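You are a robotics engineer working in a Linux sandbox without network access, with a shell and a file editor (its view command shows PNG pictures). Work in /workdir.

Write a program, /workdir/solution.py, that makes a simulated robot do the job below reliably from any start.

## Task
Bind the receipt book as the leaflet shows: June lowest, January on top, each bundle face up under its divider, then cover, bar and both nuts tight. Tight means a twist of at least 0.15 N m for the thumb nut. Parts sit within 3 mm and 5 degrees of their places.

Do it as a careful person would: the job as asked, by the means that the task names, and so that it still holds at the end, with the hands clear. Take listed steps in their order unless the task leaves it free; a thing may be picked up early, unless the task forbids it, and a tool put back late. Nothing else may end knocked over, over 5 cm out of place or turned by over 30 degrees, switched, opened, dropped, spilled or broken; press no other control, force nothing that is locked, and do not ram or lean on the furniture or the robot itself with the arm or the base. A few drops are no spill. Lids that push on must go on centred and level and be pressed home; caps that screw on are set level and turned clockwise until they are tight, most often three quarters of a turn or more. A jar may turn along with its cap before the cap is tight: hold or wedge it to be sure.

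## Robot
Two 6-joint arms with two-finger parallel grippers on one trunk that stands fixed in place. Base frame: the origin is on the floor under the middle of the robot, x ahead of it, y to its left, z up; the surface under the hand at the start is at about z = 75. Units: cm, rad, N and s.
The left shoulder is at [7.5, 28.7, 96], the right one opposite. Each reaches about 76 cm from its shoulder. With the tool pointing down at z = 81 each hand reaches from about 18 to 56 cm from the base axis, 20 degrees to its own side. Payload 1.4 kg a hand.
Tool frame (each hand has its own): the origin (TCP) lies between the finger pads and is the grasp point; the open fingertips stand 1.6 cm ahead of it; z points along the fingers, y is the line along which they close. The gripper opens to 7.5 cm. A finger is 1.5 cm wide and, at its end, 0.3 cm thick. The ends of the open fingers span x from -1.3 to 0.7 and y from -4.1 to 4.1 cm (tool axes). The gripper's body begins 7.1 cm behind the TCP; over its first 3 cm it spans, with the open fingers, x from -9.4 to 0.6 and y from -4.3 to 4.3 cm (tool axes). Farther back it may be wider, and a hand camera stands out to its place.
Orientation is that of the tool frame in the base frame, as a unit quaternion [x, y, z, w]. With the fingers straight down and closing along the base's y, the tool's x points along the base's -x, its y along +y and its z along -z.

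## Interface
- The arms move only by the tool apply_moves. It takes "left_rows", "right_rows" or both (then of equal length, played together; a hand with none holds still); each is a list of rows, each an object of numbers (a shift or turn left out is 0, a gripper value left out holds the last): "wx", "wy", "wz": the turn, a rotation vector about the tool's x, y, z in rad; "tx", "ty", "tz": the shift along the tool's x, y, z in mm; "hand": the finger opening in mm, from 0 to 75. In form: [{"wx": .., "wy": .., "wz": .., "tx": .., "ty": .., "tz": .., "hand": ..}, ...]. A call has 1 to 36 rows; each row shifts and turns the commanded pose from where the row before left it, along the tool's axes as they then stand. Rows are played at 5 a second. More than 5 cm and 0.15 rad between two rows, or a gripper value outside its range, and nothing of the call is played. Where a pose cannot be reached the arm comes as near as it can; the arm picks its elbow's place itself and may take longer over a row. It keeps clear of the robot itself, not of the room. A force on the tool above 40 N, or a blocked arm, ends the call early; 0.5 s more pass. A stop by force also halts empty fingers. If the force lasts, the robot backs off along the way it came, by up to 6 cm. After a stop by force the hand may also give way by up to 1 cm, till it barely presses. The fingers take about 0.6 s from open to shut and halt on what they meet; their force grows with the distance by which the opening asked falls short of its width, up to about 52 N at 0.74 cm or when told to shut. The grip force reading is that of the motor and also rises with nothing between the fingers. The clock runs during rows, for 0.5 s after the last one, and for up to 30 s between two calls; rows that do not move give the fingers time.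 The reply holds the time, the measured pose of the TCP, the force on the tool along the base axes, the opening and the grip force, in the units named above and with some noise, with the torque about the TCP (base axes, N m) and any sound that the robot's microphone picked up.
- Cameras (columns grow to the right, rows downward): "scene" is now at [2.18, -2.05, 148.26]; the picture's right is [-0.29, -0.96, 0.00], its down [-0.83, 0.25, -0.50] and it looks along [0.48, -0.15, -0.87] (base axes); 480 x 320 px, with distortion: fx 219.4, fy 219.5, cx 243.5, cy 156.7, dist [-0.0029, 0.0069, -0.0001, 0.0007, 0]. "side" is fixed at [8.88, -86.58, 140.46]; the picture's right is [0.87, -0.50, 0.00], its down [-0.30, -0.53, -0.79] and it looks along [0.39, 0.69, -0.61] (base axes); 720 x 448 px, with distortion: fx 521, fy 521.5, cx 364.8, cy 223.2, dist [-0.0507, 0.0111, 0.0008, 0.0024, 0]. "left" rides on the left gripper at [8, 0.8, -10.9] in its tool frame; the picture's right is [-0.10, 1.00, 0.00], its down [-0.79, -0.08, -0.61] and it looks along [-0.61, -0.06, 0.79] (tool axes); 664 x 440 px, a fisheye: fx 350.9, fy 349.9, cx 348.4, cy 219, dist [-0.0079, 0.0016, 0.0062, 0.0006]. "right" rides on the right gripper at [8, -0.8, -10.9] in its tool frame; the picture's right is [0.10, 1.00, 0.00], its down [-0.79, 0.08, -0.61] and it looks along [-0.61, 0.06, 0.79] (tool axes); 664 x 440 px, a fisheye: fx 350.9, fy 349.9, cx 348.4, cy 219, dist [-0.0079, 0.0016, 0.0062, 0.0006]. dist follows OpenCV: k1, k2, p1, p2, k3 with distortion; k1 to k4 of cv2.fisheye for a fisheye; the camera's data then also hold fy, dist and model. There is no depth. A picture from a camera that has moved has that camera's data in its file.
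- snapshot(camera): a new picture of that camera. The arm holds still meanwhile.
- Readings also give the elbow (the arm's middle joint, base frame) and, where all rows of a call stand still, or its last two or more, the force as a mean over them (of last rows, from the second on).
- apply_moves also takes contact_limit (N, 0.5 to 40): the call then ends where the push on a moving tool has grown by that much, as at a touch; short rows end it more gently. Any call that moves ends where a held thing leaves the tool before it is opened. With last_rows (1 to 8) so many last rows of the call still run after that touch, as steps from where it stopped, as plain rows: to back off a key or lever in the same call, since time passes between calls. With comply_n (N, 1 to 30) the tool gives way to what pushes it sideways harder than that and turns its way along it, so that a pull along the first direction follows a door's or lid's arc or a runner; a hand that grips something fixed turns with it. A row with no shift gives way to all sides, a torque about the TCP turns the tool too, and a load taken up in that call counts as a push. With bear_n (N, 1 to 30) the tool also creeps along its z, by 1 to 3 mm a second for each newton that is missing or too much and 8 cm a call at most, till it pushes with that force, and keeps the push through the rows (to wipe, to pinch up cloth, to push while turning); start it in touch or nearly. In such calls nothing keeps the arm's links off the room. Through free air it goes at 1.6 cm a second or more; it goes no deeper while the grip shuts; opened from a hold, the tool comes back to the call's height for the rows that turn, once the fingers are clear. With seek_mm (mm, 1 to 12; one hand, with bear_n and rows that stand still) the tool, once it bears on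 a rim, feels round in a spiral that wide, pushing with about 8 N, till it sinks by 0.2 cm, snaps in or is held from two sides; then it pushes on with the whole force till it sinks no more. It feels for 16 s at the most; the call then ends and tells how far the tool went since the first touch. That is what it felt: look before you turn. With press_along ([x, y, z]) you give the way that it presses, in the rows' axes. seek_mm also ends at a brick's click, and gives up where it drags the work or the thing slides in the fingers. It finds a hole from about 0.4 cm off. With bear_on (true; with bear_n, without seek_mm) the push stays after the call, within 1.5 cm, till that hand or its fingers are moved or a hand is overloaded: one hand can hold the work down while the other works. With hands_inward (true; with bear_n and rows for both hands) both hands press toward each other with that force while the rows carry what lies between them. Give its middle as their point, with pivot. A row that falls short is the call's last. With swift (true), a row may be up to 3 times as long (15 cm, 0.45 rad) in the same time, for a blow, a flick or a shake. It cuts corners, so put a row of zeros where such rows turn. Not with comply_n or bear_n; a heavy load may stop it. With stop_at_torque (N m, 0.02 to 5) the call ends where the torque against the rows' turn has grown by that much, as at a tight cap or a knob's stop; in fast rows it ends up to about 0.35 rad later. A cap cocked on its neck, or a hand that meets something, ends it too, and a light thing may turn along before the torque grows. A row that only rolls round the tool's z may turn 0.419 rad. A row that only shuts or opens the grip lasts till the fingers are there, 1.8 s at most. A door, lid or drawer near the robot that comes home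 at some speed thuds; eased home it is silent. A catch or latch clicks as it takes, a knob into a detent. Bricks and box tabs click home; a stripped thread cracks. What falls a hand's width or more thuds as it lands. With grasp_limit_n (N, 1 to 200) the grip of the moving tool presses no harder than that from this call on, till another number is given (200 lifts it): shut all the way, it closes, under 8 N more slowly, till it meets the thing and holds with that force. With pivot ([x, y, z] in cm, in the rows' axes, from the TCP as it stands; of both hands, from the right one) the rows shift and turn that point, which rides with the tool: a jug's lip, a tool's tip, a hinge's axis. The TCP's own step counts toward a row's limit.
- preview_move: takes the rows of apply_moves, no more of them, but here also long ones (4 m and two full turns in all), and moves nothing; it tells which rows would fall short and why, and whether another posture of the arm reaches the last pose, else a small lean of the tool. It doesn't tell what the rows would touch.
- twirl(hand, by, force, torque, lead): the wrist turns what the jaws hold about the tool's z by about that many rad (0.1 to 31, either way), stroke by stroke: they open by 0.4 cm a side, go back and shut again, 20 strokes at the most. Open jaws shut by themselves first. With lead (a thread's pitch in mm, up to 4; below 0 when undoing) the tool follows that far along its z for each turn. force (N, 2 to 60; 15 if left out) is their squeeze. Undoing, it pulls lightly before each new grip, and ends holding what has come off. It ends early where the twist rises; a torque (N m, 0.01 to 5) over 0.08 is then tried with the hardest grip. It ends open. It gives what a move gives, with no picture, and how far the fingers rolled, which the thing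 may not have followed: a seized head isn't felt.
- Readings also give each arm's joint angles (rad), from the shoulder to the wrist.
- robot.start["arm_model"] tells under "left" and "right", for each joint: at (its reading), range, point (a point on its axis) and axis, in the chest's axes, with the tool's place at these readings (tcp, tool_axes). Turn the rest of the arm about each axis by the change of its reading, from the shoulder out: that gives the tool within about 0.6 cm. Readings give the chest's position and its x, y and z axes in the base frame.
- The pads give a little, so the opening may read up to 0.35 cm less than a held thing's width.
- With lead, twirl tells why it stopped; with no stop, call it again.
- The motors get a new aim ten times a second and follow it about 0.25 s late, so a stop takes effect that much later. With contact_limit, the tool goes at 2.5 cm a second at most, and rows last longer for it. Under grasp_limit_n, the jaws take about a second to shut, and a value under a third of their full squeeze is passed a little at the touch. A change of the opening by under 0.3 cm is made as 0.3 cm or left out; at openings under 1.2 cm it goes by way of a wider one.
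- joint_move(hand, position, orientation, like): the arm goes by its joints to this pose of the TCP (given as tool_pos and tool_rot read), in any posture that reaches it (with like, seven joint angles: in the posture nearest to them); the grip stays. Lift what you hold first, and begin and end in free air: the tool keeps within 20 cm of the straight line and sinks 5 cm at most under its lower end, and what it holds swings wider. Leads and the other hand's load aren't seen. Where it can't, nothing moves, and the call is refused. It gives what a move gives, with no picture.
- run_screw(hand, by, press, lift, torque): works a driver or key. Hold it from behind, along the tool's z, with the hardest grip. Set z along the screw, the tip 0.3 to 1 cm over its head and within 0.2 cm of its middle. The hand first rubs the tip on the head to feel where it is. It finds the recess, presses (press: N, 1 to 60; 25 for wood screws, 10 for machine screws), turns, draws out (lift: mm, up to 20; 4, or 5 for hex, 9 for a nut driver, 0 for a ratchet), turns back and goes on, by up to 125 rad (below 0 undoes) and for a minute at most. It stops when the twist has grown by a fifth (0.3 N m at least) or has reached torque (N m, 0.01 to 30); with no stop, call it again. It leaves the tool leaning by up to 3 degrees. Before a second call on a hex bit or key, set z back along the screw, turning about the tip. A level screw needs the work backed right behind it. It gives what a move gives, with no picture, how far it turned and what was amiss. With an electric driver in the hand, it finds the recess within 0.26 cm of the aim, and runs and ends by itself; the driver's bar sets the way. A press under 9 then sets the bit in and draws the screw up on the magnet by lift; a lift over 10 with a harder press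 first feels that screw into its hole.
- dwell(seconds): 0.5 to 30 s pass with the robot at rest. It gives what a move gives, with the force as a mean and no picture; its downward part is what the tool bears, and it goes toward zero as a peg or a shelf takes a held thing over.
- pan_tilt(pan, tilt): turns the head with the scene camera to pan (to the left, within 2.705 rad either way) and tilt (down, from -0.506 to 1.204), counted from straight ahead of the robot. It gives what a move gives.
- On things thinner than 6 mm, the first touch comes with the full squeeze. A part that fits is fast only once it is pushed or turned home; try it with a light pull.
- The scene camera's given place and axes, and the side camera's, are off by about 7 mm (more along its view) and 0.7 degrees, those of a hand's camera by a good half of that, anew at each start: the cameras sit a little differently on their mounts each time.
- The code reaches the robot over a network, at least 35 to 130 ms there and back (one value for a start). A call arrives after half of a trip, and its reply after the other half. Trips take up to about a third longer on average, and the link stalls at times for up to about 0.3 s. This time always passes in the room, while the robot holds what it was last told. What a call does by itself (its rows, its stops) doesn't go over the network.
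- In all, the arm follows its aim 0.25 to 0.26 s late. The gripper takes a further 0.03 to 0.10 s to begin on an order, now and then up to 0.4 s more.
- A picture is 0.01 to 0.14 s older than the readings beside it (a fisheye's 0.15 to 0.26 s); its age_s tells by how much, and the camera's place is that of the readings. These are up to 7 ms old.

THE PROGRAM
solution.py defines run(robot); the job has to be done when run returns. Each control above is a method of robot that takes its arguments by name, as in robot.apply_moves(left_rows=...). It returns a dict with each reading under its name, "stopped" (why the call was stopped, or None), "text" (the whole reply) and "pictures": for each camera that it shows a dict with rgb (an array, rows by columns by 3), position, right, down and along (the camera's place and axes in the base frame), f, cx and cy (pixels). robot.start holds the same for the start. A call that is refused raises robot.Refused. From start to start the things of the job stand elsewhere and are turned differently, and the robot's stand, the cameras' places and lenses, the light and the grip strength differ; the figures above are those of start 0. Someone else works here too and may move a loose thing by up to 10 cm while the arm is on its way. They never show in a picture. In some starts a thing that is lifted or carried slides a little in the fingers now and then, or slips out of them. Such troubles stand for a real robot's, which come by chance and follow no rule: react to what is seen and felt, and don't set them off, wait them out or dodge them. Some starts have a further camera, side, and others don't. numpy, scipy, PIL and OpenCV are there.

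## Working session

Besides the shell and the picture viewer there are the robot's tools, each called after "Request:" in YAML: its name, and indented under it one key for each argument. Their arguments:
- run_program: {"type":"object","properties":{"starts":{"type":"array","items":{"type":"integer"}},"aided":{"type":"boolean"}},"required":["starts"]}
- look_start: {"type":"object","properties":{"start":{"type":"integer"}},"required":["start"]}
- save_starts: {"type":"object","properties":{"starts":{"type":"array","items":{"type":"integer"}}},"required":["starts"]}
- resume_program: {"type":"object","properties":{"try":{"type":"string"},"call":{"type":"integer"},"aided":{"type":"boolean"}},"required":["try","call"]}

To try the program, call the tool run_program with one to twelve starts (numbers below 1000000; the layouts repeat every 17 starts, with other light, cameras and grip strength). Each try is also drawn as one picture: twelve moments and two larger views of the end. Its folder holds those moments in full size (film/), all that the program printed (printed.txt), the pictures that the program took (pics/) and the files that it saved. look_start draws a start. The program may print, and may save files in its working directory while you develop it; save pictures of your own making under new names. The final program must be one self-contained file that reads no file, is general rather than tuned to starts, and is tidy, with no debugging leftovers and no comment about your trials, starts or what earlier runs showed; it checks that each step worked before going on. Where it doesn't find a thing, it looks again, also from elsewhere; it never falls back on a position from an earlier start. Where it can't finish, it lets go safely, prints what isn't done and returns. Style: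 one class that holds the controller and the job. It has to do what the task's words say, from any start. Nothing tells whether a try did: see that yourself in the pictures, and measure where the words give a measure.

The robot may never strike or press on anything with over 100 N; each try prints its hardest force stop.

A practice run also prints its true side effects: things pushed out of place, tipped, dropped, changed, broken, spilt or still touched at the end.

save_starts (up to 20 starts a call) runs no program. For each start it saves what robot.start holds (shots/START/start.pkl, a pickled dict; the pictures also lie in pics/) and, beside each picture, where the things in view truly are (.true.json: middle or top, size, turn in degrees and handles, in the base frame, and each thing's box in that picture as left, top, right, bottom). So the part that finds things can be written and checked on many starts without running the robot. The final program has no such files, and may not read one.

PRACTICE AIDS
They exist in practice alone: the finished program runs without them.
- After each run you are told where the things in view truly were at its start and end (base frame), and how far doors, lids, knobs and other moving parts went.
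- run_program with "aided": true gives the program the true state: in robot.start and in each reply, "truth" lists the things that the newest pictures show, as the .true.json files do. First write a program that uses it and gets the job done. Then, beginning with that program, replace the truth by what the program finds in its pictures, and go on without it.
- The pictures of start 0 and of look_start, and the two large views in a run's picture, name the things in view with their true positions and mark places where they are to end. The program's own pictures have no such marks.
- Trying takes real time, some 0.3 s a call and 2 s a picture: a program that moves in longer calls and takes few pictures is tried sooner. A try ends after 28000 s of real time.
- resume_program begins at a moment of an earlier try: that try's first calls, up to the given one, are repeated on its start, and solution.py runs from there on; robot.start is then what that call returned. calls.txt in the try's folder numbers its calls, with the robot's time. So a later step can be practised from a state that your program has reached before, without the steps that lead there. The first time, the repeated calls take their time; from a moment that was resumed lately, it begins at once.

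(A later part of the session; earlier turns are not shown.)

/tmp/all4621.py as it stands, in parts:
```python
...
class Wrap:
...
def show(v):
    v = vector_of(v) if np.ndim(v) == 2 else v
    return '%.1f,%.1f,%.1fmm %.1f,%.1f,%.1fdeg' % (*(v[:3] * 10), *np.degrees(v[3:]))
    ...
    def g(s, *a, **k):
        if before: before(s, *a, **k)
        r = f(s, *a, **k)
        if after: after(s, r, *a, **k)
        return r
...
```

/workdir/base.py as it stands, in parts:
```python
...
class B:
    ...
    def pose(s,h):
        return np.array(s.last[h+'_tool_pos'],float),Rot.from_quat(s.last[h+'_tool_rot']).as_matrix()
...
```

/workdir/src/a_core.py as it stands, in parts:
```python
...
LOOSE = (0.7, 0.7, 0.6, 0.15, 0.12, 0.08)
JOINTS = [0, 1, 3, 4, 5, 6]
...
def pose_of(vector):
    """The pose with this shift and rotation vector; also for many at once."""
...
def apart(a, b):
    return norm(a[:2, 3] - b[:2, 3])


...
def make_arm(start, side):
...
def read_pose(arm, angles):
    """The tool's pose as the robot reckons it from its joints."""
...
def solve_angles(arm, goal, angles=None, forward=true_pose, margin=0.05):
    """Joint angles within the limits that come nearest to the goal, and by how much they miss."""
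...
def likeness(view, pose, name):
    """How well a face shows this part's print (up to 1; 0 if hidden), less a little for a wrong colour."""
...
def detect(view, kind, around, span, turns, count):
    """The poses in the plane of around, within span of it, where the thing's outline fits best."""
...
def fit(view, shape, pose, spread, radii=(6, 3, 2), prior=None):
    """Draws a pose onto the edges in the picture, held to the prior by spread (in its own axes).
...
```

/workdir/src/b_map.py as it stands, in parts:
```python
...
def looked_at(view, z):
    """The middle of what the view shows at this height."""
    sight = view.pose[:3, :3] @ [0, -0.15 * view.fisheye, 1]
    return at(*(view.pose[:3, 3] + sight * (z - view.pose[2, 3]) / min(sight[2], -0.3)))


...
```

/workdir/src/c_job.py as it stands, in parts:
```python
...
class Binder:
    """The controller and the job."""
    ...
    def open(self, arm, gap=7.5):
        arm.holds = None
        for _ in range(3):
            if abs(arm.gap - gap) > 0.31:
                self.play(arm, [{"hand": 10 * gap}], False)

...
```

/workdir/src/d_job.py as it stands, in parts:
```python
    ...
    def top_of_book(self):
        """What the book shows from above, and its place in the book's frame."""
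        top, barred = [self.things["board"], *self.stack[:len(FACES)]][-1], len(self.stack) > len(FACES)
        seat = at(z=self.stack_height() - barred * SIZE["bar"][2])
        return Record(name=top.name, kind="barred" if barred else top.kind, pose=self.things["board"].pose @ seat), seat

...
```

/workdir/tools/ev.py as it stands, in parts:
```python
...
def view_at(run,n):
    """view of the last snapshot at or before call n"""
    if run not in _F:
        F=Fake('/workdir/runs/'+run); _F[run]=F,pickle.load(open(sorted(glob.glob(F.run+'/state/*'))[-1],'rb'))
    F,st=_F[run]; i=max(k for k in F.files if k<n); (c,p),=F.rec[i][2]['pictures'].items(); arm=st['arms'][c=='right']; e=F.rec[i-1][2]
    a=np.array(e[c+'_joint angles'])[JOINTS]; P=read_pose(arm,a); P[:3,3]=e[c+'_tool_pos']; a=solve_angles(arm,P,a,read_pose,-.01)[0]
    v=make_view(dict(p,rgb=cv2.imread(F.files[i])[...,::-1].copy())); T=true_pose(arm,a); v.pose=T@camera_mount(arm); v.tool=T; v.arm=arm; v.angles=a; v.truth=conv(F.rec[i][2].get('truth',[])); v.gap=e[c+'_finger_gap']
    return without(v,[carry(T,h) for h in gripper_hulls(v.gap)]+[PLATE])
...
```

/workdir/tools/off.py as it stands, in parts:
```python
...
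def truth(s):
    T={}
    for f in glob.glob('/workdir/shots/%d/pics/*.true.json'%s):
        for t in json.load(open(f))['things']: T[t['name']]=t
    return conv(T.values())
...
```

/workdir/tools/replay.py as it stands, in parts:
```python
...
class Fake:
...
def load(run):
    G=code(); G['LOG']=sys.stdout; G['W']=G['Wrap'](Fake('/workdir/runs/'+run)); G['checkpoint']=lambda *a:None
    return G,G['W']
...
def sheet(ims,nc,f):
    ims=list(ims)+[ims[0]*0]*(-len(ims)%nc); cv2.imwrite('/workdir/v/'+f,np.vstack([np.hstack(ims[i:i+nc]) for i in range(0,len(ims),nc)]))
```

```bash
cd /workdir; sed -n '/== March divider/,$p' runs/015_start11/log.txt | cut -c1-150 | head -19; sed -n '/== bar/,/threaded/p' runs/015_start25/log.txt | cut -c1-130 | head -24; cat > tools/w5.py <<'E'
from ev import *
ims=[]
for run,ns in (('015_start11',[407,433]),('015_start25',[604,620]),('015_start17',[864,867])):
    for n in ns:
        v=view_at(run,n); im=v.rgb[...,::-1].copy(); cv2.putText(im,'%s %d'%(run,n),(2,14),0,.5,(255,255,0),1); ims.append(cv2.resize(im,None,fx=.8,fy=.8,interpolation=cv2.INTER_AREA))
sheet(ims,3,'a.png')
E
cd tools; python w5.py
```

```text
[385 483] == March divider right lean 8 
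[388 488]    inspect True 2.0,-0.6,-0.0mm 0.0,-0.0,-0.0deg
[395 496]    shut 5.76 6.6
[397 501]   ! apply_moves stopped in row 7 (right hand): the held thing left the tool; the commanded pose is now the measured one [('stopped in row 7 
[397 501] TROUBLE the right hand was stopped: stopped in row 7 (right hand): the held thing left the tool; the commanded pose is now the measured one
[406 512]    searched March divider 316.6,-339.9,770.8mm -0.2,-0.4,-0.4deg
[406 512] == March divider right lean 12 
[409 518]    book right top q 0.86 w 0.64 posts q 0.90 w 0.80 top-in-book -0.6,0.1,43.7mm 0.1,0.2,-0.2deg | 407.3,-124.5,757.7mm -0.0,-0.0,-1.1deg
[412 522]    inspect True 1.4,-0.4,1.4mm 0.2,0.4,-0.4deg
[419 532]    shut 5.78 6.1
[423 537]    held 2.0,0.8,2.5mm -0.8,-0.4,-0.3deg gap 5.78 q 0.91 w 0.64
[429 542]    hover (0.00 0.00) 0.3,0.4,4.6mm 0.1,-0.1,0.0deg F [0.  0.2 0. ] true -0.5,0.1,6.0mm 0.0,0.0,1.0deg
[430 544]    down (0.00 0.00) 0.2,0.3,-5.6mm -0.1,-0.2,0.1deg F [0.4 0.1 1. ] 
[433 546]    held 2.6,0.9,3.0mm -2.5,19.6,0.2deg gap 5.78 q 0.85 w 0.64
[433 546]    threaded 0.07 posts q 0.45 -0.1,0.4,-0.0mm -0.0,-0.0,0.2deg
[433 546] TROUBLE the March divider is not on both posts
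[438 554]    held 2.9,0.9,2.6mm -2.5,19.7,0.2deg gap 5.78 q 0.88 w 0.64
[439 555]   ! apply_moves None [('right hand out of reach, approached as far as the arm can', "row 1 (row 1: the arm would meet the robot's body; shor
[440 556]   ! apply_moves None [('right hand out of reach, approached as far as the arm can', "row 1 (row 1: the arm would meet the robot's body; shor
[599 730] == bar right lean 12 
[602 736]    inspect True 4.3,-0.8,-4.0mm -9.6,-2.6,0.2deg
[602 736] == bar right lean 16 
[605 738]    inspect True 0.1,0.3,0.0mm 0.0,0.0,0.3deg
[613 750]    shut 3.2 17.9
[613 750] TROUBLE the fingers missed the bar
[619 757]    searched bar 286.4,-349.2,769.8mm -4.3,-2.4,0.3deg
[619 757] == bar right lean 8 
[622 764]    book right top q 0.80 w 0.42 posts q 0.72 w 0.60 top-in-book -0.2,-0.1,70.3mm -0.0,-0.1,0.2deg | 408.8,34.8,757.4mm -
[625 769]    inspect True 4.2,-0.7,1.0mm 2.2,1.0,-0.3deg
[633 780]    shut 3.2 17.3
[633 780] TROUBLE the fingers missed the bar
[639 787]    searched bar 286.3,-348.5,772.9mm -5.7,-0.5,0.1deg
[639 787] == bar right lean 12 
[642 794]    book right top q 0.76 w 0.25 posts q 0.90 w 0.85 top-in-book -0.4,-0.0,70.3mm 0.1,-0.0,0.2deg | 409.6,34.1,757.9mm 0.
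[645 799]    inspect True 3.7,-0.4,-2.0mm 5.7,0.5,-0.1deg
[645 799] == bar right lean 8 
[648 801]    inspect True 0.2,0.4,0.0mm 0.0,0.0,0.0deg
[656 812]    shut 3.2 18.0
[656 812] TROUBLE the fingers missed the bar
[662 818]    searched bar 286.3,-347.7,770.0mm -3.3,-2.6,0.1deg
[662 818] == bar right lean 20 
[665 825]    book right top q 0.78 w 0.33 posts q 0.85 w 0.70 top-in-book -0.3,-0.1,70.2mm -0.2,-0.1,0.2deg | 409.0,34.8,757.9mm 0
[668 830]    inspect True 3.5,-0.7,0.8mm 3.3,2.6,-0.3deg
```

View /workdir/v/a.png

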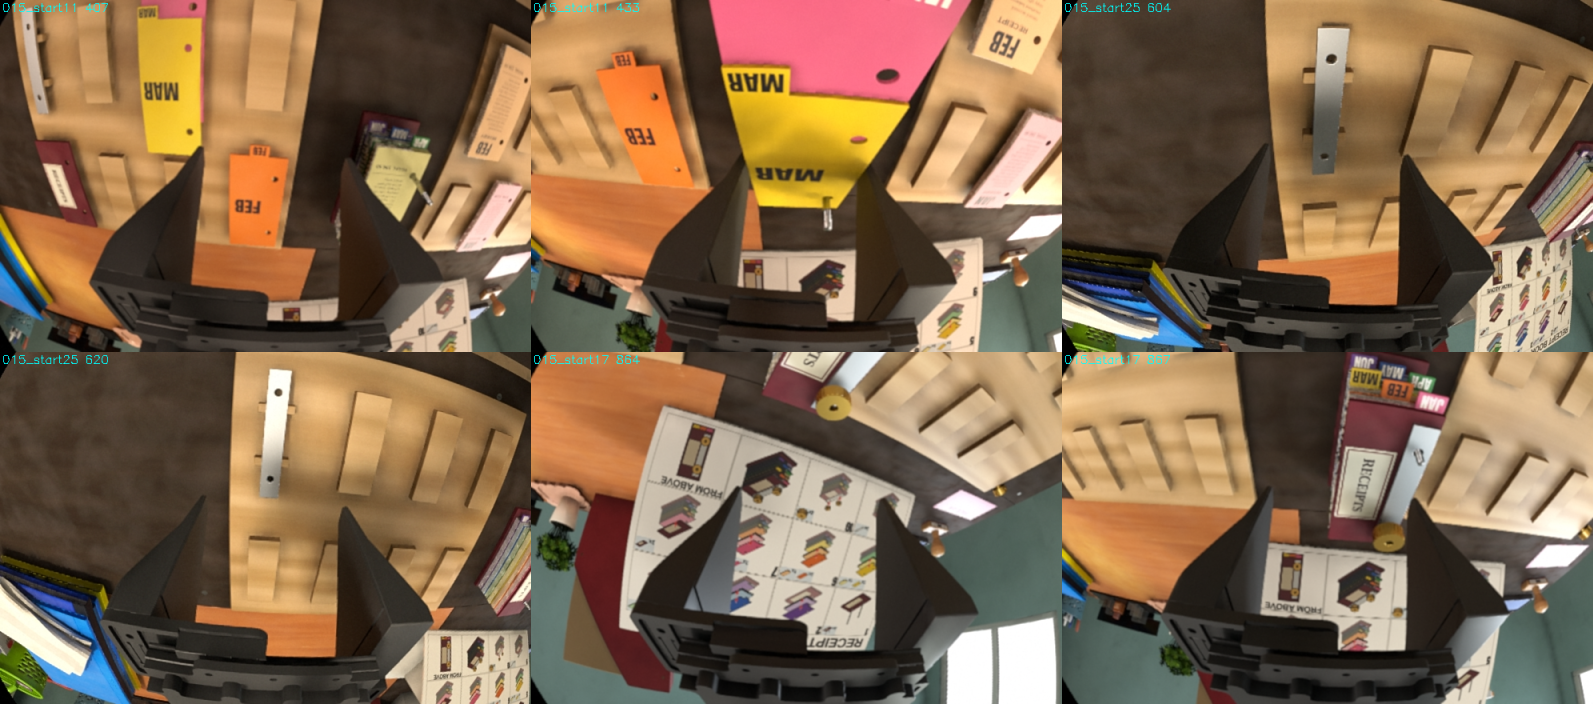

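```bash
cd /workdir
cat > tools/w6.py <<'E'
from ev import *
np.set_printoptions(precision=3)
def jac(arm,a):
    P=read_pose(arm,a+1e-4*np.eye(7,6,-1)); Jv=(P[1:,:3,3]-P[0,:3,3])/1e-4/100
    Jw=Rotation.from_matrix(P[1:,:3,:3]@P[0,:3,:3].T).as_rotvec()/1e-4
    return Jv,Jw
for run in ('015_start19','015_start17','015_start30','015_start25','015_start3'):
    F=Fake('/workdir/runs/'+run); side='left' if run.endswith('25') else 'right'; arm=make_arm(F.start,side)
    C=arm.command; D=[];T=[];N=[]
    for n,(k,kw,e) in enumerate(F.rec,1):
        if k!='apply_moves' or side+'_rows' not in kw: continue
        for r in kw[side+'_rows']: C=C@pose_of([r.get(a,0)/10 for a in('tx','ty','tz')]+[r.get(a,0) for a in('wx','wy','wz')])
        a=np.array(e[side+'_joint angles'])[JOINTS]; P=read_pose(arm,a); P[:3,3]=e[side+'_tool_pos']
        up=e['stopped'] or any('out of reach' in x for x in e)
        if up: C=P
        if n<600: continue
        a=solve_angles(arm,P,a,read_pose,-.01)[0]; q=solve_angles(arm,C,a,read_pose,-.01)[0]; Jv,Jw=jac(arm,a)
        D.append(q-a); T.append(-(Jv@e[side+'_force']+Jw@e[side+'_ft_torque'])); N.append((up,e[side+'_force'][2]))
    D,T,N=np.diff(D,axis=0),np.diff(T,axis=0),np.array(N,object); ok=np.array([not u for u in N[1:,0]])&(abs(np.diff(N[:,1].astype(float)))>4)
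    D,T=D[ok],T[ok]
    print(run,ok.sum(),'K',(T*T).sum(0)/(T*D).sum(0),'r',[round(np.corrcoef(T[:,j],D[:,j])[0,1],2).item() for j in range(6)],'tau',T.std(0))
st=pickle.load(open(sorted(glob.glob('/workdir/runs/015_start17/state/*'))[-1],'rb')); b=Binder.__new__(Binder); vars(b).update(st)
for run,ns in (('015_start17',(867,870,873,876)),('015_start30',(849,852,855,858))):
  for n in ns:
    v=view_at(run,n); top,seat=b.top_of_book()
    gs=detect(v,'barred',looked_at(v,top.pose[2,3]),20,0.07*np.arange(-45,45),12)
    Tc=v.truth['cover']; g=min(gs,key=lambda g:apart(g.pose,Tc)); f=fit(v,'barred',g.pose,LOOSE,(9,5,3,2))
    print(n,[k for k,x in enumerate(gs) if x is g],show(inv(Tc)@g.pose),'|',show(inv(Tc)@f.pose),'q %.2f w %.2f seen %.2f'%(f.quality,f.worst,f.seen),[round(float(s[2]),1) for s in f.shares],likeness(v,f.pose,'cover'),likeness(v,f.pose,'board'))
E
cd tools; python w6.py
```

```text
015_start19 90 K [697.368 102.225  64.758  11.824 228.357   8.913] r [0.16, 0.98, 0.95, 0.84, 0.31, 0.82] tau [0.366 4.365 2.27  0.646 0.159 0.144]
015_start17 34 K [273.381  96.729  95.44   34.46   27.405   9.161] r [0.72, 0.94, 0.76, 0.51, 0.54, 0.85] tau [0.868 3.418 1.647 0.674 0.168 0.172]
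015_start30 46 K [265.54  135.064  83.485 -62.472  19.243   8.233] r [0.73, 0.84, 0.88, -0.23, 0.8, 0.9] tau [0.882 3.771 2.182 0.605 0.257 0.178]
015_start25 103 K [  241.465   107.053    68.187    10.898 -3052.489     8.982] r [0.39, 0.97, 0.96, 0.65, 0.05, 0.83] tau [0.425 4.515 2.483 0.47  0.145 0.133]
015_start3 227 K [1182.266   94.765  105.754   16.836  165.774    7.379] r [0.12, 0.98, 0.83, 0.56, 0.27, 0.61] tau [0.372 3.925 2.103 0.409 0.146 0.08 ]
867 [4] -8.7,-1.0,-0.5mm 0.0,0.0,2.0deg | -10.6,-4.0,1.7mm 0.7,1.5,-0.1deg q 0.44 w 0.00 seen 0.93 [0.3, 0.6, 0.7, 0.3, 0.0, 0.7, 0.0, 0.6] -0.3627654996170273 -0.35427809997251614
870 [4] -12.0,-0.6,-0.5mm 0.0,0.0,2.0deg | -12.4,-1.9,-0.0mm 2.0,-0.2,1.7deg q 0.45 w 0.25 seen 1.00 [0.5, 0.5, 0.9, 0.5, 0.2, 0.3, 0.2, 0.5] -0.4649529817170432 -0.40753332680901316
873 [3] -10.1,-2.8,-0.5mm 0.0,0.0,2.0deg | -11.0,-2.9,-0.9mm 0.1,-0.0,-0.6deg q 0.46 w 0.00 seen 0.82 [0.1, 0.3, 0.5, 0.5, 0.0, 0.8, 0.0, 0.7] -0.4726057627150638 -0.4803015348903459
876 [8] -0.0,-0.6,-0.5mm 0.0,0.0,2.0deg | -3.5,-1.9,-0.6mm 2.6,4.2,1.4deg q 0.45 w 0.00 seen 0.98 [0.2, 0.3, 0.9, 0.5, 0.2, 0.8, 0.0, 0.6] -0.32546633116914525 -0.34539247085253566
849 [0] 0.7,0.3,-0.5mm 0.0,0.0,-0.1deg | 3.6,-1.4,-3.3mm -0.6,0.4,-0.4deg q 0.74 w 0.00 seen 0.99 [1.0, 0.6, 0.7, 1.0, 1.0, 0.8, 0.0, 0.7] 0.15747976207690084 -0.07007852102409567
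852 [0] 3.5,0.1,-0.5mm 0.0,0.0,-0.1deg | 4.1,-0.8,-3.6mm -0.9,0.3,-0.5deg q 0.75 w 0.25 seen 1.00 [1.0, 0.3, 0.8, 1.0, 1.0, 0.8, 0.2, 0.8] 0.22856459614607438 -0.010102843004719808
855 [0] 2.3,-1.0,-0.5mm 0.0,0.0,-0.1deg | 1.8,-1.8,-1.7mm -2.7,0.4,-0.4deg q 0.61 w 0.00 seen 1.00 [0.9, 0.5, 0.5, 0.9, 0.5, 0.8, 0.0, 0.7] 0.16295753461073587 -0.080680756919846
858 [0] 2.3,-1.0,-0.5mm 0.0,0.0,-0.1deg | 1.8,-1.8,-1.7mm -2.7,0.4,-0.4deg q 0.61 w 0.00 seen 1.00 [0.9, 0.5, 0.5, 0.9, 0.5, 0.8, 0.0, 0.7] 0.16295753461073587 -0.080680756919846
```

```bash
cd /workdir && wc -l src/*.py && cat build.sh
```

```text
  534 src/a_core.py
   79 src/b_map.py
  197 src/c_job.py
  428 src/d_job.py
   72 src/dev.py
   34 src/hooks.py
   25 src/m_id.py
   32 src/m_nut.py
    2 src/m_stack.py
   14 src/m_strip.py
    2 src/m_survey.py
 1419 total
#!/bin/bash
# build.sh final | build.sh main_file
cd /workdir/src
if [ "$1" = final ]; then cat a_core.py b_map.py c_job.py d_job.py > ../solution.py; else cat a_core.py b_map.py c_job.py d_job.py dev.py hooks.py $1 > ../solution.py; fi
python -m py_compile ../solution.py && wc -l ../solution.py
```

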